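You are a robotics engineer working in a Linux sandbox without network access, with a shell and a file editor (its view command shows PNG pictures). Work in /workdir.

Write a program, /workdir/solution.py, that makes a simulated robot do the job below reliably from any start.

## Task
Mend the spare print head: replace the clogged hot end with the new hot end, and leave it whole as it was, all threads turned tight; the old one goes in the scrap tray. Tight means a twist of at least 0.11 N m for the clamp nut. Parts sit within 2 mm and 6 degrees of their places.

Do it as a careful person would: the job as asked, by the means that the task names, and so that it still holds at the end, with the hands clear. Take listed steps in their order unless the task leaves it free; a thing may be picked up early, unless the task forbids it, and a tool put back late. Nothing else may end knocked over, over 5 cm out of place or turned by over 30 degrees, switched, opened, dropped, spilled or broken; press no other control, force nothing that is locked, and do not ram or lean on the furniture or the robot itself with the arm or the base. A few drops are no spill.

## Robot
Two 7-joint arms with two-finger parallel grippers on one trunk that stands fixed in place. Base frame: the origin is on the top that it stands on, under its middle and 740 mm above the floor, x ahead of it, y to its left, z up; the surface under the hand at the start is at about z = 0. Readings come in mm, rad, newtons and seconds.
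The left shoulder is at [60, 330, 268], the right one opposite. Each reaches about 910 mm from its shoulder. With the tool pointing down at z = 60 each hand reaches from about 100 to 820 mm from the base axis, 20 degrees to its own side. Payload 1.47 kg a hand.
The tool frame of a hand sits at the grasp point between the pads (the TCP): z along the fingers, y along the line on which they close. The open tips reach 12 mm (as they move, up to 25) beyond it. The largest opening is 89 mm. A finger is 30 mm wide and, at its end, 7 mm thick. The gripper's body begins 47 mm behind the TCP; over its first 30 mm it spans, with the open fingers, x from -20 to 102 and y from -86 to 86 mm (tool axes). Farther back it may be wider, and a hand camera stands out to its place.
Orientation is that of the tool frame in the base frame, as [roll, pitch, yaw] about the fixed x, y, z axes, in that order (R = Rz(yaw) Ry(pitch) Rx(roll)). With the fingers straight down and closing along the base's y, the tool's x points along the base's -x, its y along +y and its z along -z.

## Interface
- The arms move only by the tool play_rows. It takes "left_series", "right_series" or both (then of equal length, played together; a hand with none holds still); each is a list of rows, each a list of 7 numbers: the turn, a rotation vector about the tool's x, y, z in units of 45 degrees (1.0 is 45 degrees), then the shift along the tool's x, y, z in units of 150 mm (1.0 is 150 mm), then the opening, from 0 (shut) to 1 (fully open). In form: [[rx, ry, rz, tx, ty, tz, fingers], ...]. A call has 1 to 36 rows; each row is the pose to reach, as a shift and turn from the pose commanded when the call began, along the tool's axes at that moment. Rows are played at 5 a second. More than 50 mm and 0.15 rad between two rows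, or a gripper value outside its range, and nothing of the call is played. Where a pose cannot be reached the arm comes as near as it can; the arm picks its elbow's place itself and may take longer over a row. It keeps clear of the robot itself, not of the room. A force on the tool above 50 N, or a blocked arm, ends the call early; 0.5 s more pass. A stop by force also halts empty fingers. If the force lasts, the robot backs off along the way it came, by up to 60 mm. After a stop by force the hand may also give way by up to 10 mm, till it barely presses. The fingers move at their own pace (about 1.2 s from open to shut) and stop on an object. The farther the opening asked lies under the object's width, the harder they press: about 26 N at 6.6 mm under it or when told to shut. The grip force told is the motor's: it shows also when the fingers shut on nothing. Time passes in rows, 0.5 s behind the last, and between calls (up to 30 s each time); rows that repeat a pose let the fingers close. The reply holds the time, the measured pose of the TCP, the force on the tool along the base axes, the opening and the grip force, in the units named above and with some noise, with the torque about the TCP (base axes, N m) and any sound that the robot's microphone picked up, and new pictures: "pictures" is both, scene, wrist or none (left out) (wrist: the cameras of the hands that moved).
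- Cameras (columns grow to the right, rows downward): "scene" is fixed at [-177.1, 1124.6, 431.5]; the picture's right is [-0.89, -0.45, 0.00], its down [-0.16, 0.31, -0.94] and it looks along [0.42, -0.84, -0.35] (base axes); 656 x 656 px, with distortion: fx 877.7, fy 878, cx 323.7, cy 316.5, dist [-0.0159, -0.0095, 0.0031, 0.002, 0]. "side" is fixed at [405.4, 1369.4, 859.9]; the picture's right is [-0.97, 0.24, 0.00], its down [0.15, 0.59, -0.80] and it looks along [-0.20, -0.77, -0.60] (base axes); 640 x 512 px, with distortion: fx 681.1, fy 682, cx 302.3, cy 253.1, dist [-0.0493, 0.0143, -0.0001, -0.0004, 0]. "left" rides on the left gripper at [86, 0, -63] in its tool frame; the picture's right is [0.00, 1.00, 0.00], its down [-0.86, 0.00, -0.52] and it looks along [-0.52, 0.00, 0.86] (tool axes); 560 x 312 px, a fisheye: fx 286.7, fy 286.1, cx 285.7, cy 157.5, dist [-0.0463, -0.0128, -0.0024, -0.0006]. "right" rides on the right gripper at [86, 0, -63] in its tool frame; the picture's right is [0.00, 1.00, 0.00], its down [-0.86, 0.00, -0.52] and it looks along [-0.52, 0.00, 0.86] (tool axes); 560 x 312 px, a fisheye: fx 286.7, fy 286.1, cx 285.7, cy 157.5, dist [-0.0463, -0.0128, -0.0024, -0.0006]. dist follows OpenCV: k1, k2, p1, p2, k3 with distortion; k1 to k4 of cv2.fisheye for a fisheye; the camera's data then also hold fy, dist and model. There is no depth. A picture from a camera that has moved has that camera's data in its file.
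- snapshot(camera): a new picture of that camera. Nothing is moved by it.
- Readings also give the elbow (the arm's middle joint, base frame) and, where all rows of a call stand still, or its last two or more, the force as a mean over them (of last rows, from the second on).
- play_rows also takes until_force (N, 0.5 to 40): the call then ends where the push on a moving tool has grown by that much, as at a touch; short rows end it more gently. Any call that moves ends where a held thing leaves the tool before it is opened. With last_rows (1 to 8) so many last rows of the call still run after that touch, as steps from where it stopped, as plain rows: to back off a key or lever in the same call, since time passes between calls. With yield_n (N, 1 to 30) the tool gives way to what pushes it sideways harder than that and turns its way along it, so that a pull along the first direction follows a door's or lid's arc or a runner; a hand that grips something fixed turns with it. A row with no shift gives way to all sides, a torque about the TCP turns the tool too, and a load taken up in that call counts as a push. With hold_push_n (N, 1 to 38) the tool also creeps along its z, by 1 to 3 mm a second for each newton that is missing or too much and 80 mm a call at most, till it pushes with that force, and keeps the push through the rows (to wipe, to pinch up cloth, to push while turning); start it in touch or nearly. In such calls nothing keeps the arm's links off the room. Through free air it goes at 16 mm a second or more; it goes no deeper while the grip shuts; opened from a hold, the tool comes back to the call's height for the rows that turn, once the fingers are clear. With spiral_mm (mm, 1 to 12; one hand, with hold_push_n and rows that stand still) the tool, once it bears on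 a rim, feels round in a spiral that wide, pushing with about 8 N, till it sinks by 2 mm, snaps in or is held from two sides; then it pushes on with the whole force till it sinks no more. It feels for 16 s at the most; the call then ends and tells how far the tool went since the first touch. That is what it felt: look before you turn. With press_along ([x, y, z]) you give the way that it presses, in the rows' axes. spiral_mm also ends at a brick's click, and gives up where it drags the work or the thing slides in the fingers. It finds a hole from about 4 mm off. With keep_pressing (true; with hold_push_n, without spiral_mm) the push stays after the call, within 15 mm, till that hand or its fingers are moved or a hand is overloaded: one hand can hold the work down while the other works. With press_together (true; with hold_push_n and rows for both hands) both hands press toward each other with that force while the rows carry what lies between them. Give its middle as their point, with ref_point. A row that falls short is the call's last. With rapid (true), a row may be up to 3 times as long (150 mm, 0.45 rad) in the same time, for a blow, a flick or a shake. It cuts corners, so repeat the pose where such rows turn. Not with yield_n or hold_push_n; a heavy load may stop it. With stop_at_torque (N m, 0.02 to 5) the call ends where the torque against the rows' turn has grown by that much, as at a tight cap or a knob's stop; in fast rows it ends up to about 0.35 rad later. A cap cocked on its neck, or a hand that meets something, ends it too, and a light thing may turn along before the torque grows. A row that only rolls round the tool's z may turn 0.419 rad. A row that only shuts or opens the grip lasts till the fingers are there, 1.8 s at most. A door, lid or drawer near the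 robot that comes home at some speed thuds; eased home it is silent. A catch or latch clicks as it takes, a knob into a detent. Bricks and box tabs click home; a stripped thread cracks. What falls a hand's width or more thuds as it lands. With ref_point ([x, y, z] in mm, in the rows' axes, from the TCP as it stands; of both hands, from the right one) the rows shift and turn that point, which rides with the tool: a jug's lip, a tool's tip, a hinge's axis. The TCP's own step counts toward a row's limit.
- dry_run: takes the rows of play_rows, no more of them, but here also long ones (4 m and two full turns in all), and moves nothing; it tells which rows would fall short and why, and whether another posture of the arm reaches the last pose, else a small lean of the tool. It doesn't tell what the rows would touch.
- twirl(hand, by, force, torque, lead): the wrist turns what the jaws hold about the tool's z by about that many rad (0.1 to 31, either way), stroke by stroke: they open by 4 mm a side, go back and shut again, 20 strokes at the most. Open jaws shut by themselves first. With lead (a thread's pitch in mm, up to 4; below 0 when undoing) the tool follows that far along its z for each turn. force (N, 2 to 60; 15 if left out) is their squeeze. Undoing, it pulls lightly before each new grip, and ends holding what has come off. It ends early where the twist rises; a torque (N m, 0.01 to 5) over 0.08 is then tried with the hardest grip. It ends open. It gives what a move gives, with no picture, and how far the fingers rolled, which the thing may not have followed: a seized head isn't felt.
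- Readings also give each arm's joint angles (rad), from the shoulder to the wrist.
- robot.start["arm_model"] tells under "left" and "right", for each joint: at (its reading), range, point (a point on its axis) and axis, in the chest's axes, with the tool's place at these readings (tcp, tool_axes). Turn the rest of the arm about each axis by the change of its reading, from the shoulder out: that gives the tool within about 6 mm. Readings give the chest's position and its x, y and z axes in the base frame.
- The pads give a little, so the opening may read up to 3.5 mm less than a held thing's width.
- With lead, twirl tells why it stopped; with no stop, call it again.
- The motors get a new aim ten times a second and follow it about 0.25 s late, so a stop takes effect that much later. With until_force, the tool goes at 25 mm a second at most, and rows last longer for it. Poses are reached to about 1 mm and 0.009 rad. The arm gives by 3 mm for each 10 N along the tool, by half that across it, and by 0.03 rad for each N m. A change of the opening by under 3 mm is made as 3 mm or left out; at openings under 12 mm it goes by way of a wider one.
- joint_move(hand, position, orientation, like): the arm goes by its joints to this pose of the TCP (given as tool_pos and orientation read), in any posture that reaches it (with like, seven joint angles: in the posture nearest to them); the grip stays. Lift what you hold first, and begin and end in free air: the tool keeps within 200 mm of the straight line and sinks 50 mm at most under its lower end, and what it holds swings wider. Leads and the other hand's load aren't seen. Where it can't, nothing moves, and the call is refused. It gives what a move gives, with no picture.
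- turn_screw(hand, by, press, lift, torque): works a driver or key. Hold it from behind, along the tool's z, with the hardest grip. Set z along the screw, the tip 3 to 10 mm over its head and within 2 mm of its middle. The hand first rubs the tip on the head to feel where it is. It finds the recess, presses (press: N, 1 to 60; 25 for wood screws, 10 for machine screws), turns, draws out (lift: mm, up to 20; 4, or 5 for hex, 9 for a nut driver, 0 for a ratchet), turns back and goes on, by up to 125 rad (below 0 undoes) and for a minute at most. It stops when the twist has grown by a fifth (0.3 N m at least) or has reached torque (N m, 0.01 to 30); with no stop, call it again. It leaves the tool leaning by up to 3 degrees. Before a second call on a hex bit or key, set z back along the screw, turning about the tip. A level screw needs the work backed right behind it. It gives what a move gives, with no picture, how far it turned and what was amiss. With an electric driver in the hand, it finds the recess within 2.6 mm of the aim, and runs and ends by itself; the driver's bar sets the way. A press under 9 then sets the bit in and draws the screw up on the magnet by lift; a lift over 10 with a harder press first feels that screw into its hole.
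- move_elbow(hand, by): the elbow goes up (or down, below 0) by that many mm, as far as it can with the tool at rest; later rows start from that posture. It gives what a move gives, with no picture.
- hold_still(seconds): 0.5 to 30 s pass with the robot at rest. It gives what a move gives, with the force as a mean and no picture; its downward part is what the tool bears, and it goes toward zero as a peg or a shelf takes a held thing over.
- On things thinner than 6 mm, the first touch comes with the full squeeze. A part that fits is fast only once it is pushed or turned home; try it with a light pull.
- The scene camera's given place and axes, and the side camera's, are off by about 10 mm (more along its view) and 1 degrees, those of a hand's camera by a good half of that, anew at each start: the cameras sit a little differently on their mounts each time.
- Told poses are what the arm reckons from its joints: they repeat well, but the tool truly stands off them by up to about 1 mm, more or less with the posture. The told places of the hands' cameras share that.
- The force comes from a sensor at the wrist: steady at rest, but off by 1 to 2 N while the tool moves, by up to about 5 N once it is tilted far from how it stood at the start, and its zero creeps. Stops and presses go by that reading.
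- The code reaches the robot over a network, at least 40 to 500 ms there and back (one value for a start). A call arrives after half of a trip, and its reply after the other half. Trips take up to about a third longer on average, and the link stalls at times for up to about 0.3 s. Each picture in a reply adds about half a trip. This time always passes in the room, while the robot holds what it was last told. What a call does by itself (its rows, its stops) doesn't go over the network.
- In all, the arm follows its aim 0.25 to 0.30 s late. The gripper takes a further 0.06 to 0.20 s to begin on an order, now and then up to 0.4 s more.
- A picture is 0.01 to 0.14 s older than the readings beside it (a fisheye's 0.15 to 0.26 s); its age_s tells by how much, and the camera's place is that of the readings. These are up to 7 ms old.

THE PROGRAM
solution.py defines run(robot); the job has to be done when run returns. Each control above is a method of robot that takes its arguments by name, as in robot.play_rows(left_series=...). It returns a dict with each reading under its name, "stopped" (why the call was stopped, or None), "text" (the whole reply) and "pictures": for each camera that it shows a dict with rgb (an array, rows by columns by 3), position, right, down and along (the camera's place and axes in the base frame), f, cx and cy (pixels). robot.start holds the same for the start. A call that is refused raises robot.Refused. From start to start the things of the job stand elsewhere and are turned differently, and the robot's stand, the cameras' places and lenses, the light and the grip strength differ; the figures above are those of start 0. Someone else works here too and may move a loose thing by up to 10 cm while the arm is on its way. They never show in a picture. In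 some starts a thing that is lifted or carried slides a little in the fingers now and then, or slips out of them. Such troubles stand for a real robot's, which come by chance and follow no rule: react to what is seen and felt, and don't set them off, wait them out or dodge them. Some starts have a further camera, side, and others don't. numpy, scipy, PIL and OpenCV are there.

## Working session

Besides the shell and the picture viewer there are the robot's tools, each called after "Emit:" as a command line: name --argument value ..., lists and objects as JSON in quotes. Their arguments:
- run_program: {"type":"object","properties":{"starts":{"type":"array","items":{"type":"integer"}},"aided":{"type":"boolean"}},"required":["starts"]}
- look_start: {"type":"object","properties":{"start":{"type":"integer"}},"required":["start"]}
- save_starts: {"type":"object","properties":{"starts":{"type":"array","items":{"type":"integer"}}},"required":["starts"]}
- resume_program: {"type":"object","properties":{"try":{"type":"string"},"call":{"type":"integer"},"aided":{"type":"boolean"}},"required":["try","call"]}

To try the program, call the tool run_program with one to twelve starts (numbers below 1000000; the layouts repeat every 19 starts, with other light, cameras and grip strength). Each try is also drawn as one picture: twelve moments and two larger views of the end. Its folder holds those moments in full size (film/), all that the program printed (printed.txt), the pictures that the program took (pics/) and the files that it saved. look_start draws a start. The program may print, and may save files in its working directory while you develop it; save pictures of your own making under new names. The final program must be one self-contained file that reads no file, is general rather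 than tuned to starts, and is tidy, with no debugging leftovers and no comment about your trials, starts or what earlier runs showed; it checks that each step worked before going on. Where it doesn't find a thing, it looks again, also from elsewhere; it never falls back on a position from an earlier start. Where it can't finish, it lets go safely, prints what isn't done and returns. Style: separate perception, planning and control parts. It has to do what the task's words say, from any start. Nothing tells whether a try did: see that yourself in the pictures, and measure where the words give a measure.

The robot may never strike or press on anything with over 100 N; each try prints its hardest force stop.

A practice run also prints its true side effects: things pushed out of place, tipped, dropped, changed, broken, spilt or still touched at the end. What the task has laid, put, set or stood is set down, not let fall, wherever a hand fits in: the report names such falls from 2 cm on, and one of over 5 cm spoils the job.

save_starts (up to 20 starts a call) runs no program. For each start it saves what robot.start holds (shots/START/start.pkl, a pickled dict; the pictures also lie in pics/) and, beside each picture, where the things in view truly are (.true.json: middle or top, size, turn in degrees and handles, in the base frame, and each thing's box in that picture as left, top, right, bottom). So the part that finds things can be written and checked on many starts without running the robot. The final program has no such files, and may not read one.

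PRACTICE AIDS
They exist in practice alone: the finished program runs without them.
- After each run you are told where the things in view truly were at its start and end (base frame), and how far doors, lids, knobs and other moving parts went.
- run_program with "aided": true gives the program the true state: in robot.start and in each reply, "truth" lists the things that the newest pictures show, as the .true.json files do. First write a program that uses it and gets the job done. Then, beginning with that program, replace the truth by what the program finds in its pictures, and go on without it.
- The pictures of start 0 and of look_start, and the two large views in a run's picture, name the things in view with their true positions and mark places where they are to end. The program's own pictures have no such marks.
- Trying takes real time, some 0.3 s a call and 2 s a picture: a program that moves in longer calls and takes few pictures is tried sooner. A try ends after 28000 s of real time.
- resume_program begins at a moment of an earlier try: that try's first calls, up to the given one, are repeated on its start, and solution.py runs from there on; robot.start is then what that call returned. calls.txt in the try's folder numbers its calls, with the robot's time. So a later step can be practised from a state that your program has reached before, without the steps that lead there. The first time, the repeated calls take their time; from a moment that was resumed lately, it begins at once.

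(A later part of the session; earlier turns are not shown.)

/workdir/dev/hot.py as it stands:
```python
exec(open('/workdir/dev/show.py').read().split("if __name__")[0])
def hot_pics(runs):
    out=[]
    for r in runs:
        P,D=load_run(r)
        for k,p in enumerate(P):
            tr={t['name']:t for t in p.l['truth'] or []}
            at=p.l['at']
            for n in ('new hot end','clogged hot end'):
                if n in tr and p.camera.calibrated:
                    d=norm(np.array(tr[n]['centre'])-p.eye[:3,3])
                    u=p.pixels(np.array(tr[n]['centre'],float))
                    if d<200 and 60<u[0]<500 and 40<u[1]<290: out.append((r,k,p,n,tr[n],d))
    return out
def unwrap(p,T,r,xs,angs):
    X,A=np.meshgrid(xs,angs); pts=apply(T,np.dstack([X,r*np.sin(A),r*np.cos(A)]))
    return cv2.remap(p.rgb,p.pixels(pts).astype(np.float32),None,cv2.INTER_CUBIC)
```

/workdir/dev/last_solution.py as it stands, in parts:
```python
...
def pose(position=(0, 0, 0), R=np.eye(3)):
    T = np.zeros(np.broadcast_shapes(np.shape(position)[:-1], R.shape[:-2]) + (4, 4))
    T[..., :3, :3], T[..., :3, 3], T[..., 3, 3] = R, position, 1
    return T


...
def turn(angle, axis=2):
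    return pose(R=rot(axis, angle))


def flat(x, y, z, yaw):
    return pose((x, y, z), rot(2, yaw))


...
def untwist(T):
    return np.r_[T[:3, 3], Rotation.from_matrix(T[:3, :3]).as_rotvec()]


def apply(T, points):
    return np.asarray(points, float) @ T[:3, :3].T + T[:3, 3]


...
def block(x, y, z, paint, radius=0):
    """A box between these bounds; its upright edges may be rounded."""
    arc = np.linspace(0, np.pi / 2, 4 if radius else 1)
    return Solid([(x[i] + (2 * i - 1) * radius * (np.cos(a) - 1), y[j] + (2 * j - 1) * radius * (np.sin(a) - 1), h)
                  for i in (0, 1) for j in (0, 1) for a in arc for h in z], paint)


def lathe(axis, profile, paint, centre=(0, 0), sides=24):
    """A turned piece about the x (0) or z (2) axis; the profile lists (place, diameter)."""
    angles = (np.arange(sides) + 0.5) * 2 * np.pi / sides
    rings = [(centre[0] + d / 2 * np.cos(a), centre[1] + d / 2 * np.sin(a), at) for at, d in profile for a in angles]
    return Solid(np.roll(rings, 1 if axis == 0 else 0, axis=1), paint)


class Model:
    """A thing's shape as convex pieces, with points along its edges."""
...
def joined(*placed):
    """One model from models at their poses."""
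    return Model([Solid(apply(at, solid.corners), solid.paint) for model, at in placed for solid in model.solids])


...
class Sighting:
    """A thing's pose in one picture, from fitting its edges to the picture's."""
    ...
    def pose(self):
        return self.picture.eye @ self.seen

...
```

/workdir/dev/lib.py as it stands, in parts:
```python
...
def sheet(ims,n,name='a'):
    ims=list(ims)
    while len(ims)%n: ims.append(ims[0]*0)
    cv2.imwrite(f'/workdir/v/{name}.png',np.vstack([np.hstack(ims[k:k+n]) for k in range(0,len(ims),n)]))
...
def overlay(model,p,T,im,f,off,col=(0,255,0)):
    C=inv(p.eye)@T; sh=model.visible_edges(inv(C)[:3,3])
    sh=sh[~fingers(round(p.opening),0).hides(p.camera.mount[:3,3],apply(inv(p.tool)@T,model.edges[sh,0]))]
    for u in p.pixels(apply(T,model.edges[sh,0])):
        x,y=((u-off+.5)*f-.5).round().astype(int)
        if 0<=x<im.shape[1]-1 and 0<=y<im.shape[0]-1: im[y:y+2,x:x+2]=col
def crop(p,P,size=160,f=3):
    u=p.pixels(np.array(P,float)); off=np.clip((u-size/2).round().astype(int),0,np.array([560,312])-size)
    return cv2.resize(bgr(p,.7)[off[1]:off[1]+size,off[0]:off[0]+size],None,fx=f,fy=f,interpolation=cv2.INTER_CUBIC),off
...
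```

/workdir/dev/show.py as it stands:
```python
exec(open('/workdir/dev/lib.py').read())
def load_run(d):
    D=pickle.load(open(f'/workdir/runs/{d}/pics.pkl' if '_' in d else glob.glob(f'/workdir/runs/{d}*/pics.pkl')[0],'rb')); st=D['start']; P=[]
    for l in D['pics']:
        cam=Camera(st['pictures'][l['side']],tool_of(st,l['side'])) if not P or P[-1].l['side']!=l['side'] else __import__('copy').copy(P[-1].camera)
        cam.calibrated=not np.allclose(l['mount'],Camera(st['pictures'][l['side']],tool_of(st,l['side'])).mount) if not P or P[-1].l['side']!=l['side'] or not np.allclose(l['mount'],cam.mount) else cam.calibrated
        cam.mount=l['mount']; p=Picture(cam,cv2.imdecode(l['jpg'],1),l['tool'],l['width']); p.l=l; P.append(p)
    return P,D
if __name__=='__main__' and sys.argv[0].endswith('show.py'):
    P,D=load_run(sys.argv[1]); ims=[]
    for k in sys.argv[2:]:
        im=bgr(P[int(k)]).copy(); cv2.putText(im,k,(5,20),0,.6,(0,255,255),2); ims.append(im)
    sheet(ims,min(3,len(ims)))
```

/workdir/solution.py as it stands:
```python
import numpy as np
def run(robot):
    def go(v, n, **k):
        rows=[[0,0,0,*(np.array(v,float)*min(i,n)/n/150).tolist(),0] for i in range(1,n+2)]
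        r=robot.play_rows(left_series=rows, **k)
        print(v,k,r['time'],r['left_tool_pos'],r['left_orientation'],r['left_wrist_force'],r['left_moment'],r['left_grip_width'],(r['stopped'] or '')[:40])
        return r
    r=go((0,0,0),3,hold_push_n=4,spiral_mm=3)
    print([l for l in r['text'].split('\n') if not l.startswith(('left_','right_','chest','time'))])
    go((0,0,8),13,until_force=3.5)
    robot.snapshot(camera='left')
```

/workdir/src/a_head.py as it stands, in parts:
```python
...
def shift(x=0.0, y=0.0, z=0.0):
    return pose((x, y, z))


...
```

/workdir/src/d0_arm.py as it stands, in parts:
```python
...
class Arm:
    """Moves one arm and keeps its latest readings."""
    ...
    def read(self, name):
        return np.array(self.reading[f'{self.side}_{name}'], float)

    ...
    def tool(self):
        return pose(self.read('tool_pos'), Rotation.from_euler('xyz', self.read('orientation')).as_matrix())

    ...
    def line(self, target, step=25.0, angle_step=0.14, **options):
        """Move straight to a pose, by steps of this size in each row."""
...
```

Emit:
resume_program --try "017_start5" --call 258

```text
start 5: the program ran to its end; ended at 494 s after 3 calls; force stops 0; side effects: ph new is still touched; picture: runs/019_start5/film.png
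truly, at the start (base frame, mm): new hot end middle [133.0, 208.0, 11.0], turned -176.0 degrees; fan shroud middle [228.0, 270.0, 50.0], turned -90.0 degrees; clamp nut middle [253.0, 256.0, 70.0], turned -90.0 degrees; clogged hot end middle [209.0, 270.0, 44.0], turned -90.0 degrees; scrap top [230.0, 470.0, 4.0], turned -87.0 degrees; leaflet middle [494.0, 332.0, 133.0], turned -94.0 degrees; scrap tray middle [230.0, 470.0, 13.0], turned -87.0 degrees; ball bearing middle [290.0, -114.0, 16.0], turned -90.0 degrees; ball bearing middle [289.0, -148.0, 15.0], turned 0.0 degrees; ball bearing middle [289.0, -188.0, 15.0], turned 0.0 degrees; ball bearing middle [289.0, -228.0, 15.0], turned 0.0 degrees
truly, at the end (base frame, mm): new hot end middle [211.0, 270.0, 50.0], turned -89.0 degrees; fan shroud middle [309.0, 122.0, 19.0], turned -135.0 degrees; clamp nut middle [320.0, 230.0, 11.0], turned -66.0 degrees; clogged hot end middle [233.0, 469.0, 15.0], turned -178.0 degrees; scrap top [230.0, 470.0, 4.0], turned -87.0 degrees; scrap tray middle [230.0, 470.0, 13.0], turned -87.0 degrees; leaflet middle [494.0, 332.0, 133.0], turned -94.0 degrees; ball bearing middle [290.0, -114.0, 16.0], turned -90.0 degrees; axle pin middle [141.0, -130.0, 7.0], turned -170.0 degrees; platter middle [260.0, -580.0, 11.0], turned -90.0 degrees; ball bearing middle [289.0, -148.0, 15.0], turned 0.0 degrees
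(0, 0, 0) {'hold_push_n': 4, 'spiral_mm': 3} 492.9 [210.9, 269.5, 69.6] [3.135, -0.021, 0.014] [0.6, -0.1, 0.2] [-0.11, 0.06, -0.02] 22.1 stopped in row 4 (left hand): it sank an
["left joints allow a turn about the tool's z of: [2.967, -1.047]", 'the left tool went since the first touch: [-0.7, 0.0, 0.0]', 'stopped in row 4 (left hand): it sank and bears again, or is held from two sides; the commanded pose is now the measured one']
(0, 0, 8) {'until_force': 3.5} 494.1 [210.9, 269.4, 69.6] [3.136, -0.021, 0.014] [0.2, 0.5, 0.4] [-0.12, 0.06, -0.01] 22.1 stopped in row 3 (left hand): the force
```

```bash
cd /workdir && cat src/a_head.py src/b*.py src/c0_plan.py src/d0_arm.py > solution.py && cat >> solution.py <<'EOF'
def raised(T, by): return shift(z=by) @ T
def run(robot):
    arm = Arm.__new__(Arm); arm.robot, arm.side, arm.reading, arm.load, arm.opening = robot, 'left', robot.start, None, 0
    arm.aim = arm.tool
    seat = arm.tool.copy(); seat[:3, 3] = (209.3, 269.4, 63.7)
    def say(s): print('  ', s, arm.read('tool_pos'), arm.read('wrist_force'), round(arm.reading['time'],1), (arm.reading['stopped'] or '')[:40].replace('stopped in ','').replace('(left hand)',''))
    for off, opts in ((1.7, dict(until_force=4)), (-1.7, dict(until_force=4)), (1.7, dict(hold_push_n=3, until_force=4)), (-1.7, dict(hold_push_n=3, until_force=4)), (1.7, dict(hold_push_n=3))):
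        print(off, opts)
        arm.line(raised(arm.aim, 14), step=4)
        goal = shift(x=off) @ seat
        arm.line(raised(goal, 12)); arm.line(raised(goal, -1.5), step=0.6, until_force=3.5); say('touch')
        if arm.tool[2, 3] < 66: continue
        start = raised(arm.aim, -1); arm.line(start); say('pre'); z = arm.tool[2, 3]
        for way in (-2.5, 2.5):
            try: early = arm.line(shift(x=way) @ start, step=0.25, **opts)
            except robot.Refused as e: print(e); break
            say('leg')
            if early or arm.tool[2, 3] < z - 0.35:
                arm.line(raised(arm.aim, seat[2, 3] - 1.5 - arm.aim[2, 3]), step=0.6, until_force=3.5); say('down')
                if arm.tool[2, 3] < 66: break
EOF
```

```text
(no output)
```

Emit:
resume_program --try "017_start5" --call 258

```text
start 5: the program ran to its end; ended at 560 s after 37 calls; force stops 0; side effects: ph new is still touched; picture: runs/020_start5/film.png
truly, at the start (base frame, mm): new hot end middle [133.0, 208.0, 11.0], turned -176.0 degrees; fan shroud middle [228.0, 270.0, 50.0], turned -90.0 degrees; clamp nut middle [253.0, 256.0, 70.0], turned -90.0 degrees; clogged hot end middle [209.0, 270.0, 44.0], turned -90.0 degrees; scrap top [230.0, 470.0, 4.0], turned -87.0 degrees; leaflet middle [494.0, 332.0, 133.0], turned -94.0 degrees; scrap tray middle [230.0, 470.0, 13.0], turned -87.0 degrees; ball bearing middle [290.0, -114.0, 16.0], turned -90.0 degrees; ball bearing middle [289.0, -148.0, 15.0], turned 0.0 degrees; ball bearing middle [289.0, -188.0, 15.0], turned 0.0 degrees; ball bearing middle [289.0, -228.0, 15.0], turned 0.0 degrees
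truly, at the end (base frame, mm): new hot end middle [209.0, 270.0, 44.0], turned -90.0 degrees; fan shroud middle [309.0, 122.0, 19.0], turned -135.0 degrees; clamp nut middle [320.0, 230.0, 11.0], turned -66.0 degrees; clogged hot end middle [233.0, 469.0, 15.0], turned -178.0 degrees; scrap top [230.0, 470.0, 4.0], turned -87.0 degrees; scrap tray middle [230.0, 470.0, 13.0], turned -87.0 degrees; leaflet middle [494.0, 332.0, 133.0], turned -94.0 degrees; ball bearing middle [290.0, -114.0, 16.0], turned -90.0 degrees; axle pin middle [141.0, -130.0, 7.0], turned -170.0 degrees; platter middle [260.0, -580.0, 11.0], turned -90.0 degrees; ball bearing middle [289.0, -148.0, 15.0], turned 0.0 degrees
1.7 {'until_force': 4}
   touch [211.  269.5  69.9] [-0.3  0.1  0.8] 495.3 row 13 : the force
   pre [211.  269.5  69.9] [-1.2  0.7  4. ] 496.4 
   leg [209.2 269.3  68.8] [0.9 1.1 0.6] 499.4 
   down [209.2 269.4  67.4] [ 1.4  0.5 -0.5] 501.3 row 7 : the force 
   leg [209.7 269.6  67.6] [-0.8  0.9 -0.3] 505.0 row 15 : the force
   down [209.9 269.5  63.4] [0.3 0.7 0.5] 507.7 row 10 : the force
-1.7 {'until_force': 4}
   touch [208.2 269.5  69.4] [0.  1.2 0.8] 513.5 row 13 : the force
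   pre [208.2 269.5  69.4] [-1.1  1.3  3.8] 514.6 
   leg [207.  269.3  69.5] [1.1 1.6 3.3] 517.6 
   leg [207.2 269.4  69.6] [0.1 1.  0.8] 520.3 row 10 : the force
   down [207.1 269.4  69.6] [-0.3  0.9  1.1] 521.3 row 2 : the force 
1.7 {'hold_push_n': 3, 'until_force': 4}
   touch [210.6 269.5  69.8] [-0.1  0.8  0.5] 527.4 row 14 : the force
   pre [211.3 269.6  69.7] [-1.3  1.3  3.4] 528.4 
   leg [210.4 269.6  69.8] [0.2 1.  0.9] 529.9 row 5 : the force 
   down [210.2 269.6  69.6] [-0.1  1.   0.1] 531.2 row 3 : the force 
   leg [209.9 269.5  68.8] [-0.5  1.   0.7] 532.4 row 4 : the force 
   down [209.6 269.3  63.4] [0.  1.2 0.5] 535.6 row 13 : the force
-1.7 {'hold_push_n': 3, 'until_force': 4}
   touch [207.7 269.4  69.5] [-0.1  1.3  0.5] 541.4 row 12 : the force
   pre [207.7 269.4  69.5] [-1.2  1.6  3.7] 542.4 
   leg [206.7 269.4  69.4] [-0.1  1.   0.9] 544.3 row 7 : the force 
   down [206.6 269.4  69.4] [-0.2  1.   0.7] 545.5 row 3 : the force 
   leg [206.6 269.4  69.4] [-0.2  0.8  0.8] 546.6 row 3 : the force 
   down [206.6 269.4  69.4] [-0.2  0.9  0.7] 547.9 row 3 : the force 
1.7 {'hold_push_n': 3}
   touch [210.7 269.8  69.7] [0.  0.7 0.5] 554.2 row 14 : the force
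   pre [210.9 269.8  69.7] [-2.5  0.9  4.5] 555.2 
   leg [209.4 269.2  65. ] [ 0.5  0.8 -0.2] 558.3 
   down [209.3 269.4  63.6] [-0.2  1.5  0.5] 559.9 row 5 : the force
```

```bash
cd /workdir && cat > dev/t17.py <<'EOF'
exec(open('/workdir/dev/hot.py').read())
H=hot_pics(['017_start0','017_start5','017_start7'])
ims=[]
for r,k,p,n,t,d in H:
    print(r,k,n,t['centre'],round(d),p.l['held'] is not None, [ (a,b) for a,b in t.items() if a not in ('name','centre','box','boxes','size')][:3])
EOF
python3 dev/t17.py | cut -c1-150
```

```text
017_start0 16 clogged hot end [209.0, 370.0, 44.0] 195 False [('yaw', -90.0), ('tilt', 0), ('foot_top_z', [33.0, 55.0])]
017_start0 17 clogged hot end [209.0, 370.0, 44.0] 188 False [('yaw', -90.0), ('tilt', 0), ('foot_top_z', [33.0, 55.0])]
017_start0 20 clogged hot end [209.0, 370.0, 44.0] 191 False [('yaw', -90.0), ('tilt', 0), ('foot_top_z', [33.0, 55.0])]
017_start0 21 clogged hot end [209.0, 370.0, 44.0] 160 False [('yaw', -90.0), ('tilt', 0), ('foot_top_z', [33.0, 55.0])]
017_start0 24 clogged hot end [209.0, 370.0, 44.0] 188 False [('yaw', -90.0), ('tilt', 0), ('foot_top_z', [33.0, 55.0])]
017_start0 25 clogged hot end [209.0, 370.0, 44.0] 152 False [('yaw', -90.0), ('tilt', 0), ('foot_top_z', [33.0, 55.0])]
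017_start0 26 clogged hot end [229.0, 571.0, 121.0] 124 True [('yaw', -177.0), ('tilt', 3), ('foot_top_z', [110.0, 133.0])]
017_start0 27 clogged hot end [230.0, 570.0, 15.0] 160 False [('yaw', -177.0), ('tilt', 6), ('foot_top_z', [3.0, 27.0])]
017_start0 29 new hot end [319.0, 323.0, 11.0] 153 False [('yaw', 154.0), ('tilt', 0), ('foot_top_z', [0.0, 22.0])]
017_start0 33 new hot end [351.0, 268.0, 11.0] 152 False [('yaw', -176.0), ('tilt', 84), ('foot_top_z', [-1.0, 23.0])]
017_start0 34 new hot end [210.0, 371.0, 120.0] 125 True [('yaw', -89.0), ('tilt', 79), ('foot_top_z', [107.0, 133.0])]
017_start0 35 new hot end [205.0, 370.0, 73.0] 124 True [('yaw', -129.0), ('tilt', 73), ('foot_top_z', [51.0, 94.0])]
017_start0 36 new hot end [206.0, 370.0, 73.0] 125 True [('yaw', -126.0), ('tilt', 72), ('foot_top_z', [51.0, 95.0])]
017_start0 37 new hot end [208.0, 370.0, 75.0] 125 True [('yaw', -127.0), ('tilt', 72), ('foot_top_z', [53.0, 97.0])]
017_start0 38 new hot end [210.0, 370.0, 44.0] 148 False [('yaw', -90.0), ('tilt', 68), ('foot_top_z', [30.0, 58.0])]
017_start0 39 new hot end [210.0, 370.0, 44.0] 149 False [('yaw', -90.0), ('tilt', 78), ('foot_top_z', [31.0, 57.0])]
017_start0 40 new hot end [210.0, 370.0, 44.0] 149 False [('yaw', -89.0), ('tilt', 78), ('foot_top_z', [31.0, 57.0])]
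017_start0 43 new hot end [210.0, 370.0, 44.0] 191 True [('yaw', -89.0), ('tilt', 78), ('foot_top_z', [31.0, 57.0])]
017_start0 44 new hot end [210.0, 370.0, 44.0] 154 True [('yaw', -89.0), ('tilt', 78), ('foot_top_z', [31.0, 57.0])]
017_start0 45 new hot end [210.0, 370.0, 44.0] 155 False [('yaw', -89.0), ('tilt', 78), ('foot_top_z', [31.0, 57.0])]
017_start0 49 new hot end [210.0, 370.0, 44.0] 193 True [('yaw', -89.0), ('tilt', 78), ('foot_top_z', [31.0, 57.0])]
017_start0 50 new hot end [210.0, 370.0, 44.0] 194 False [('yaw', -89.0), ('tilt', 78), ('foot_top_z', [31.0, 57.0])]
017_start5 16 clogged hot end [209.0, 270.0, 44.0] 171 False [('yaw', -90.0), ('tilt', 0), ('foot_top_z', [33.0, 55.0])]
017_start5 17 clogged hot end [209.0, 270.0, 44.0] 164 False [('yaw', -90.0), ('tilt', 0), ('foot_top_z', [33.0, 55.0])]
017_start5 20 clogged hot end [209.0, 270.0, 44.0] 180 False [('yaw', -90.0), ('tilt', 0), ('foot_top_z', [33.0, 55.0])]
017_start5 21 clogged hot end [209.0, 270.0, 44.0] 149 False [('yaw', -90.0), ('tilt', 0), ('foot_top_z', [33.0, 55.0])]
017_start5 24 clogged hot end [209.0, 270.0, 44.0] 178 False [('yaw', -90.0), ('tilt', 0), ('foot_top_z', [33.0, 55.0])]
017_start5 25 clogged hot end [209.0, 270.0, 44.0] 143 False [('yaw', -90.0), ('tilt', 0), ('foot_top_z', [33.0, 55.0])]
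017_start5 26 clogged hot end [231.0, 470.0, 121.0] 116 True [('yaw', -177.0), ('tilt', 6), ('foot_top_z', [108.0, 134.0])]
017_start5 27 clogged hot end [233.0, 469.0, 15.0] 150 False [('yaw', -178.0), ('tilt', 11), ('foot_top_z', [2.0, 28.0])]
017_start5 29 new hot end [133.0, 208.0, 11.0] 142 False [('yaw', -176.0), ('tilt', 0), ('foot_top_z', [0.0, 22.0])]
017_start5 30 new hot end [210.0, 270.0, 121.0] 116 True [('yaw', -90.0), ('tilt', 0), ('foot_top_z', [109.0, 132.0])]
017_start5 31 new hot end [210.0, 270.0, 72.0] 116 True [('yaw', -89.0), ('tilt', 1), ('foot_top_z', [61.0, 84.0])]
017_start5 32 new hot end [211.0, 270.0, 73.0] 115 True [('yaw', -90.0), ('tilt', 1), ('foot_top_z', [61.0, 84.0])]
017_start5 33 new hot end [211.0, 270.0, 73.0] 116 True [('yaw', -90.0), ('tilt', 1), ('foot_top_z', [61.0, 84.0])]
017_start5 34 new hot end [210.0, 269.0, 72.0] 116 True [('yaw', -90.0), ('tilt', 1), ('foot_top_z', [61.0, 84.0])]
017_start5 35 new hot end [211.0, 270.0, 73.0] 116 True [('yaw', -90.0), ('tilt', 1), ('foot_top_z', [61.0, 85.0])]
017_start5 36 new hot end [211.0, 269.0, 74.0] 116 True [('yaw', -90.0), ('tilt', 1), ('foot_top_z', [62.0, 85.0])]
017_start5 37 new hot end [212.0, 270.0, 73.0] 116 True [('yaw', -90.0), ('tilt', 2), ('foot_top_z', [61.0, 85.0])]
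017_start5 38 new hot end [210.0, 270.0, 73.0] 116 True [('yaw', -90.0), ('tilt', 1), ('foot_top_z', [61.0, 85.0])]
017_start5 39 new hot end [211.0, 271.0, 73.0] 115 True [('yaw', -90.0), ('tilt', 1), ('foot_top_z', [61.0, 84.0])]
017_start5 40 new hot end [320.0, 351.0, 121.0] 116 True [('yaw', -45.0), ('tilt', 1), ('foot_top_z', [110.0, 133.0])]
017_start5 41 new hot end [321.0, 350.0, 11.0] 150 False [('yaw', -45.0), ('tilt', 10), ('foot_top_z', [-2.0, 24.0])]
017_start5 41 clogged hot end [233.0, 469.0, 15.0] 198 False [('yaw', -178.0), ('tilt', 11), ('foot_top_z', [2.0, 28.0])]
017_start7 15 clogged hot end [141.0, 80.0, 44.0] 173 False [('yaw', 90.0), ('tilt', 0), ('foot_top_z', [33.0, 55.0])]
017_start7 16 clogged hot end [141.0, 80.0, 44.0] 167 False [('yaw', 90.0), ('tilt', 0), ('foot_top_z', [33.0, 55.0])]
017_start7 18 clogged hot end [141.0, 80.0, 44.0] 95 False [('yaw', 90.0), ('tilt', 0), ('foot_top_z', [33.0, 55.0])]
017_start7 19 clogged hot end [141.0, 80.0, 44.0] 183 False [('yaw', 90.0), ('tilt', 0), ('foot_top_z', [33.0, 55.0])]
017_start7 20 clogged hot end [141.0, 80.0, 44.0] 154 False [('yaw', 90.0), ('tilt', 0), ('foot_top_z', [33.0, 55.0])]
017_start7 21 clogged hot end [141.0, 80.0, 44.0] 187 True [('yaw', 90.0), ('tilt', 0), ('foot_top_z', [33.0, 55.0])]
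017_start7 23 clogged hot end [141.0, 80.0, 44.0] 180 False [('yaw', 90.0), ('tilt', 0), ('foot_top_z', [33.0, 55.0])]
017_start7 24 clogged hot end [141.0, 80.0, 44.0] 146 False [('yaw', 90.0), ('tilt', 0), ('foot_top_z', [33.0, 55.0])]
017_start7 25 clogged hot end [281.0, 30.0, 120.0] 120 True [('yaw', 0.0), ('tilt', 0), ('foot_top_z', [109.0, 131.0])]
017_start7 26 clogged hot end [277.0, 31.0, 11.0] 154 False [('yaw', 0.0), ('tilt', 23), ('foot_top_z', [-3.0, 26.0])]
```

```bash
cd /workdir && cat > dev/t17.py <<'EOF'
exec(open('/workdir/dev/hot.py').read())
H=hot_pics(['017_start0','017_start5','017_start7'])
ims=[]
want={('017_start0',k) for k in (25,26,33,34,35,38)}|{('017_start5',k) for k in (29,31,27)}|{('017_start7',k) for k in (24,25,26)}
for r,k,p,n,t,d in H:
    if (r,k) in want:
        im,off=crop(p,t['centre'],130,3); cv2.putText(im,f'{r[-1]}:{k} t{t["tilt"]}',(5,20),0,.6,(0,255,255),2); ims.append(im)
sheet(ims,4)
EOF
python3 dev/t17.py
```

```text
(no output)
```

View /workdir/v/a.png

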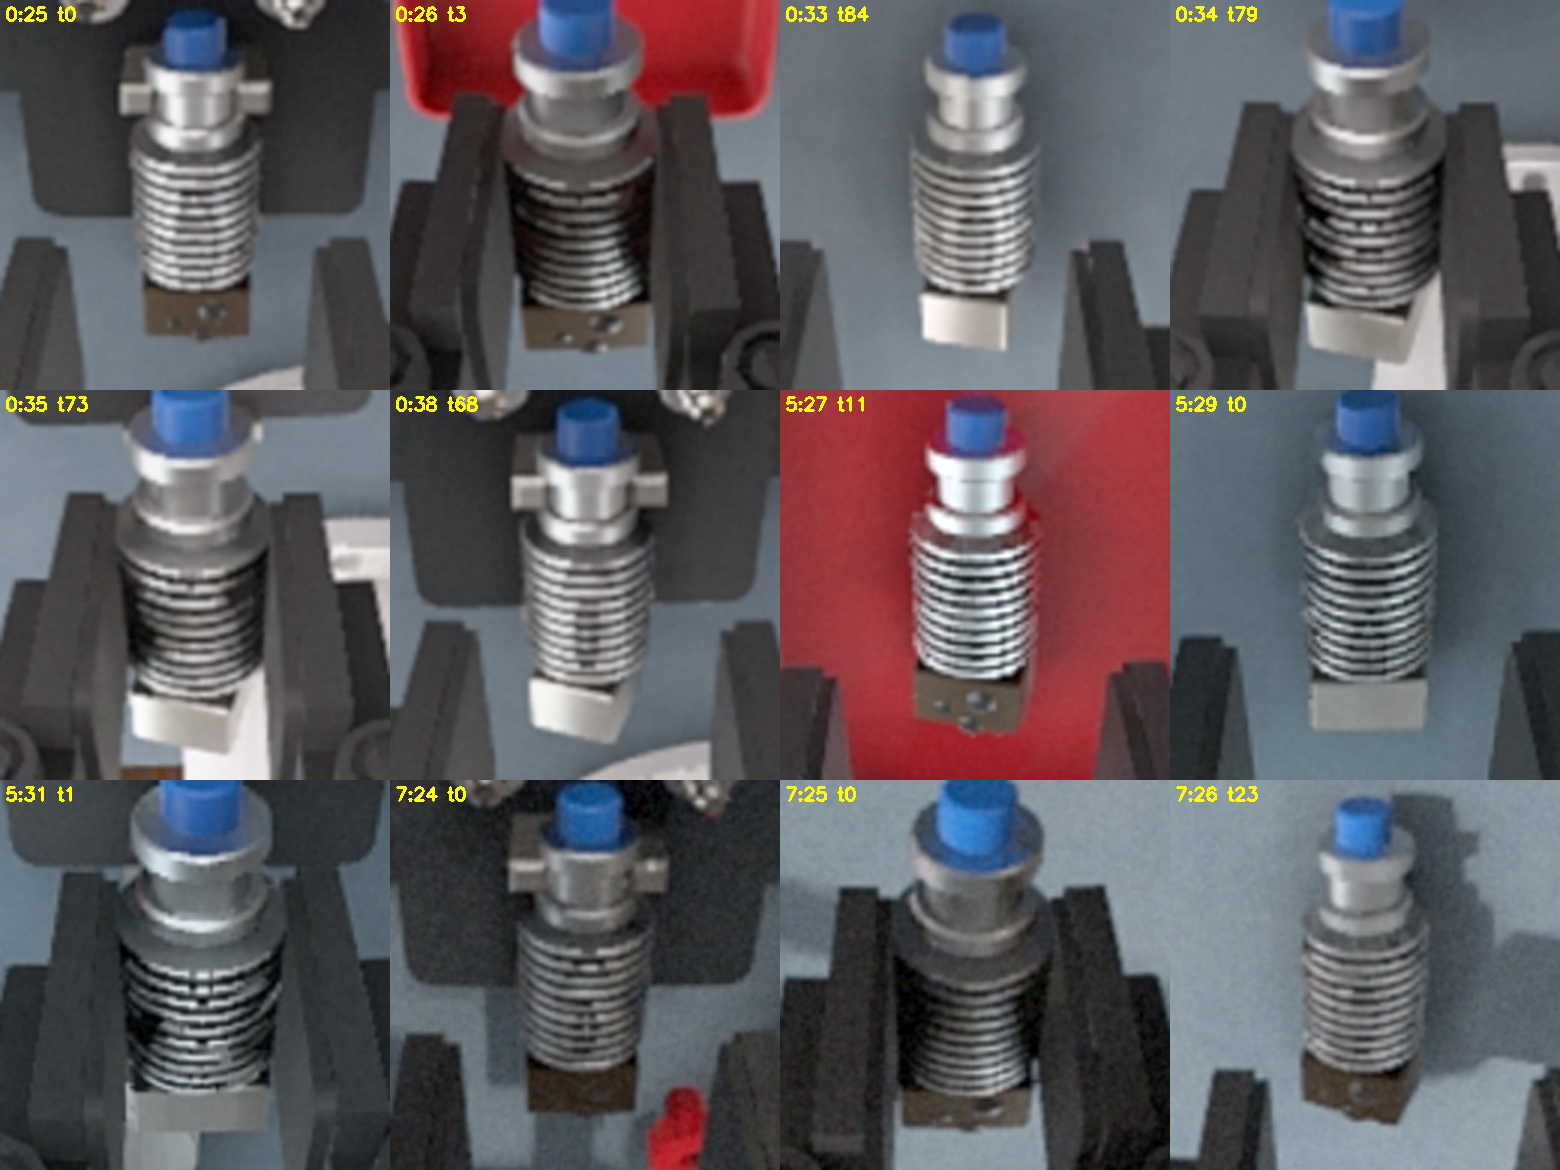

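```bash
cd /workdir && cat > dev/t18.py <<'EOF'
exec(open('/workdir/dev/hot.py').read())
H=hot_pics(['017_start0','017_start5','017_start7'])
def mk(f=(-12.3,12.6),c=(14.2,17.9,24,28),tip=(8.8,33.5),b=(-28,-15.5,10,8)):
    body=Model([lathe(0, [(a, d), (b_, d)], 'metal') for a, b_, d in ((*f, 22), (c[0],c[1],16), (c[1],c[2],12), (c[2],c[3],16))]+[lathe(0, [(c[3], tip[0]), (tip[1], tip[0])], 'blue')])
    blk=Model([block(b[:2], (-b[2],b[2]), (-b[3],b[3]), 'metal')])
    return body,blk,joined((body,shift()),(blk,shift()))
body,blk,full=mk()
grip=shift(z=19.5)@DOWN
def scan(model,p,T,spread,screens=(),reaches=(3,2,1.5),n=18):
    S=[Sighting(model,p,T@turn(a,0),spread,reaches=reaches,screens=screens) for a in (np.arange(n)/n-.5)*np.pi]
    return S
for r,k,p,n,t,d in H:
    if p.l['held'] is not None and d<130 and not (r[-1]=='5' and 32<k<40):
        T=p.tool@inv(grip); t0=time.time()
        s=Sighting(body,p,T,(3,.5,3,1e-3,.1,.015),reaches=(8,6,4,3,2,1.5))
        S=scan(full,p,T,(3,.5,3,.1,.1,.015),reaches=(8,6,4,3,2,1.5),n=12); b=max(S,key=lambda s:s.support)
        B=scan(blk,p,s.pose,(1.5,.5,1.5,.1,.01,.01),[(body,s.pose)]); B.sort(key=lambda s:-s.support)
        f=lambda s:(untwist(inv(T)@s.pose)*[1,1,1,57.3,57.3,57.3]).round(1)
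        tr=apply(inv(T),t['centre'])
        print(r[-1],k,t['tilt'],tr.round(1),'body',f(s)[[0,2,4]],round(s.support,2),'full',f(b)[[0,2,3]],round(b.support,2),'blk',[(float(f(x)[3]),round(x.support,2)) for x in B[:3]],round(time.time()-t0,1))
EOF
python3 dev/t18.py
```

```text
0 26 3 [-0.2 -0.6  0.3] body [-1.9 -1.4 -0.2] 0.79 full [-1.9 -1.4  4.8] 0.76 blk [(7.1, 0.66), (3.2, 0.65), (83.5, 0.52)] 0.5
0 34 79 [ 0.4  0.8 -0.6] body [-0.8 -1.7  1. ] 0.66 full [  0.8  -0.2 -95.5] 0.6 blk [(79.1, 0.74), (75.9, 0.74), (-14.3, 0.55)] 0.4
0 35 73 [ 0.6 -0.1 -0.3] body [-0.5 -1.4  0.7] 0.64 full [-0.6 -1.4  0.4] 0.61 blk [(74.6, 0.78), (79.7, 0.66), (-25.1, 0.51)] 0.4
0 36 72 [ 0.9  0.3 -0.8] body [-0.7 -1.6  0.9] 0.63 full [  0.   -0.8 -24.2] 0.59 blk [(74.3, 0.72), (79.8, 0.67), (-96.7, 0.52)] 0.5
0 37 72 [-0.   0.2 -0.7] body [-0.4 -1.3  0.6] 0.61 full [-0.5 -1.3 -0.1] 0.58 blk [(80.3, 0.68), (-95.8, 0.56), (73.1, 0.51)] 0.5
5 26 6 [-0.3  0.   0.5] body [-2.1 -1.5  0.5] 0.82 full [-2.2 -1.5 -6.2] 0.82 blk [(-5.5, 0.86), (-6.9, 0.79), (70.5, 0.46)] 0.4
5 30 0 [-0.5  0.5  0.6] body [-1.8 -1.7 -0.6] 0.69 full [-1.9 -1.6 -0.5] 0.66 blk [(-0.2, 0.62), (6.3, 0.59), (-7.4, 0.51)] 0.5
5 31 1 [-0.5  0.4 -0.3] body [-2.2 -1.9  0. ] 0.78 full [-2.3 -1.9 -0.8] 0.75 blk [(-0.7, 0.68), (4.0, 0.64), (-14.3, 0.42)] 0.4
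5 32 1 [-0.4  0.4  0.6] body [-2.  -1.6  0. ] 0.75 full [-2.2 -1.8 -1. ] 0.72 blk [(-1.1, 0.65), (4.3, 0.6), (-80.0, 0.38)] 0.4
5 40 1 [-0.2  0.5  0.2] body [-1.6 -1.3 -0.6] 0.73 full [-1.7 -1.4 -0.5] 0.74 blk [(-0.5, 0.71), (-88.9, 0.54), (-5.0, 0.54)] 0.4
7 25 0 [ 0.1 -0.9 -0.3] body [-1.9 -1.3  2. ] 0.73 full [-2.1 -2.3 -0.4] 0.76 blk [(-5.8, 0.6), (2.4, 0.54), (8.5, 0.43)] 0.4
```

```bash
cd /workdir && cat > dev/t18.py <<'EOF'
exec(open('/workdir/dev/hot.py').read())
H=hot_pics(['017_start0','017_start5','017_start7'])
def mk(f=(-12.3,12.6,21.7),c=(14.2,17.9,24,27.9),dc=(15.6,11.7),tip=(8.4,33.5),b=(-27.8,-15.5,9.9,7.9)):
    body=Model([lathe(0, [(a, d), (b_, d)], 'metal') for a, b_, d in (f, (c[0],c[1],dc[0]), (c[1],c[2],dc[1]), (c[2],c[3],dc[0]))]+[lathe(0, [(c[3], tip[0]), (tip[1], tip[0])], 'blue')])
    blk=Model([block(b[:2], (-b[2],b[2]), (-b[3],b[3]), 'metal')])
    return body,blk,joined((body,shift()),(blk,shift()))
body,blk,full=mk()
grip=shift(z=19.5)@DOWN
for r,k,p,n,t,d in H:
    if r[-1]=='5' and 32<k<40 or d>160 or (r[-1],k) in (('0',21),('5',21),('7',18),('7',20),('0',44),('0',45)): continue
    if p.l['held'] is not None and d<130: T=p.tool@inv(grip); sp=(1.5,.5,3,1e-3,.06,.015); w='hand'
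    elif t['centre'][2]==44: T=p.l['at']['print head']@shift(-20.3,0,44); sp=(1.5,1.5,1,1e-3,.03,.03); w='seat'
    else: T=flat(*t['centre'],np.radians(t['yaw']+90)); sp=(3,3,.5,1e-3,.005,.1); w='bench'
    s=Sighting(body,p,T,sp,reaches=(6,4,3,2,1.5))
    B=[Sighting(blk,p,s.pose@turn(a,0),(1,.2,.5,.1,.003,.003),reaches=(3,2,1.5),screens=[(body,s.pose)]) for a in (np.arange(18)/18-.5)*np.pi]; B.sort(key=lambda s:-s.support)
    f=lambda s:(untwist(inv(T)@s.pose)*[1,1,1,57.3,57.3,57.3]).round(1)
    ro=lambda x: round(float(untwist(inv(s.pose)@x.pose)[3]*57.3),1)
    B2=Sighting(blk,p,s.pose@turn(ro(B[0])/57.3,0),(1,.2,.5,.1,.003,.003),reaches=(3,2,1.5,1.5),screens=[(body,s.pose)])
    print(r[-1],k,w,n[:3],t['tilt'],'body',f(s)[[0,1,2,4]],round(s.support,2),'blk',[(ro(x),round(x.support,2)) for x in B[:3]],ro(B2),untwist(inv(s.pose)@B2.pose)[:3].round(1))
EOF
python3 dev/t18.py
```

```text
0 25 seat clo 0 body [-0.2  0.3  0.6  0.4] 0.73 blk [(-1.0, 0.73), (-3.1, 0.65), (4.3, 0.59)] -1.3 [ 0.7 -0.  -0.2]
0 26 hand clo 3 body [-1.   0.1 -0.5 -0.9] 0.73 blk [(2.1, 0.71), (7.7, 0.48), (61.9, 0.47)] 2.3 [-0.2  0.   0.1]
0 27 bench clo 6 body [-0.8  0.2  0.1  0. ] 0.6 blk [(10.2, 0.53), (-67.9, 0.48), (14.2, 0.44)] 10.4 [ 0.  -0.1  0.1]
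0 29 bench new 0 body [-0.5  0.8 -0.  -0. ] 0.58 blk [(-93.6, 0.59), (85.1, 0.59), (2.5, 0.4)] -94.0 [ 1.1 -0.3 -0. ]
0 33 bench new 84 body [-0.4  0.5  0.1  0. ] 0.68 blk [(-92.2, 0.72), (13.1, 0.5), (12.0, 0.49)] -92.4 [ 0.2  0.  -0. ]
0 34 hand new 79 body [-0.4  0.3 -1.3  0.7] 0.63 blk [(75.9, 0.8), (78.7, 0.73), (-14.5, 0.59)] 77.3 [ 0.8 -0.2  0. ]
0 35 hand new 73 body [ 0.1 -0.1 -0.8  0.5] 0.63 blk [(78.0, 0.73), (73.2, 0.68), (-20.6, 0.39)] 77.3 [ 0.8  0.2 -0.1]
0 36 hand new 72 body [-0.1 -0.1 -0.9  0.6] 0.59 blk [(73.7, 0.73), (78.2, 0.67), (1.6, 0.43)] 74.7 [ 1.   0.1 -0.1]
0 37 hand new 72 body [ 0.  -0.2 -0.8  0.4] 0.55 blk [(78.8, 0.68), (71.1, 0.62), (-19.5, 0.44)] 78.1 [ 0.7  0.4 -0.1]
0 38 seat new 68 body [-0.2 -0.1  0.2  0.7] 0.64 blk [(70.0, 0.73), (68.5, 0.73), (73.1, 0.68)] 70.0 [ 1.1 -0.2  0. ]
0 39 seat new 78 body [ 0.1  0.   0.3 -0. ] 0.61 blk [(77.5, 0.81), (78.1, 0.8), (-97.6, 0.58)] 78.0 [ 0.9 -0.2 -0. ]
0 40 seat new 78 body [ 0.1 -0.1  0.3  0.4] 0.71 blk [(78.3, 0.84), (77.7, 0.83), (-11.4, 0.4)] 78.2 [ 1.  -0.1 -0. ]
5 25 seat clo 0 body [-0.1 -0.4 -0.7 -1.8] 0.73 blk [(-1.7, 0.84), (-0.6, 0.81), (1.1, 0.74)] -0.8 [-0.4 -0.   0.1]
5 26 hand clo 6 body [-1.2 -0.1 -0.6 -0.2] 0.78 blk [(-5.5, 0.86), (-6.6, 0.81), (74.4, 0.46)] -6.2 [-0.3  0.   0.1]
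5 27 bench clo 11 body [0.6 0.3 0.  0. ] 0.73 blk [(-6.4, 0.75), (-4.7, 0.72), (-15.3, 0.54)] -5.8 [ 0.3 -0.  -0.1]
5 29 bench new 0 body [ 0.6 -0.2 -0.1 -0. ] 0.72 blk [(-0.6, 0.74), (-4.7, 0.62), (5.4, 0.53)] -0.6 [ 0.6  0.  -0.2]
5 30 hand new 0 body [-1.  -0.1 -1.  -1. ] 0.69 blk [(0.4, 0.6), (6.0, 0.58), (-8.0, 0.45)] 0.6 [-0.4  0.   0.2]
5 31 hand new 1 body [-1.1 -0.1 -0.9 -0.6] 0.73 blk [(3.4, 0.65), (0.1, 0.65), (-9.3, 0.48)] 1.2 [-0.2 -0.   0.1]
5 32 hand new 1 body [-1.3 -0.1 -0.9 -0.5] 0.7 blk [(3.4, 0.66), (-0.9, 0.65), (-62.9, 0.37)] 0.3 [-0.1  0.   0. ]
5 40 hand new 1 body [-0.9 -0.2 -0.6 -1. ] 0.7 blk [(-0.6, 0.65), (-4.9, 0.48), (5.8, 0.4)] -0.6 [-0.3 -0.   0.2]
5 41 bench new 10 body [-0.2 -0.5 -0.   0. ] 0.66 blk [(10.6, 0.79), (12.9, 0.58), (6.4, 0.5)] 10.7 [ 0.7 -0.1 -0. ]
7 24 seat clo 0 body [-0.2 -0.4  0.6  0.4] 0.69 blk [(2.0, 0.84), (4.4, 0.67), (13.9, 0.43)] 3.1 [ 0.5 -0.1 -0.2]
7 25 hand clo 0 body [-0.5 -0.  -0.1  1.2] 0.74 blk [(-5.2, 0.63), (8.6, 0.47), (0.3, 0.44)] -4.3 [ 0.7 -0.  -0.2]
7 26 bench clo 23 body [-0.3  0.5  0.2  0.1] 0.7 blk [(-19.5, 0.58), (-25.3, 0.56), (80.0, 0.48)] -19.4 [0.4 0.1 0. ]
```

```bash
cd /workdir && cat >> dev/t18.py <<'EOF'
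ims=[]
for r,k,p,n,t,d in H:
    if (r[-1],k) in (('0',29),('7',24)):
        T=flat(*t['centre'],np.radians(t['yaw']+90)); s=Sighting(body,p,T,(3,3,.5,1e-3,.005,.1),reaches=(6,4,3,2,1.5))
        im,off=crop(p,t['centre'],130,4); ims.append(im.copy()); overlay(full,p,s.pose,im,4,off); ims.append(im)
sheet(ims,4)
EOF
python3 dev/t18.py >/dev/null
```

```text
(no output)
```

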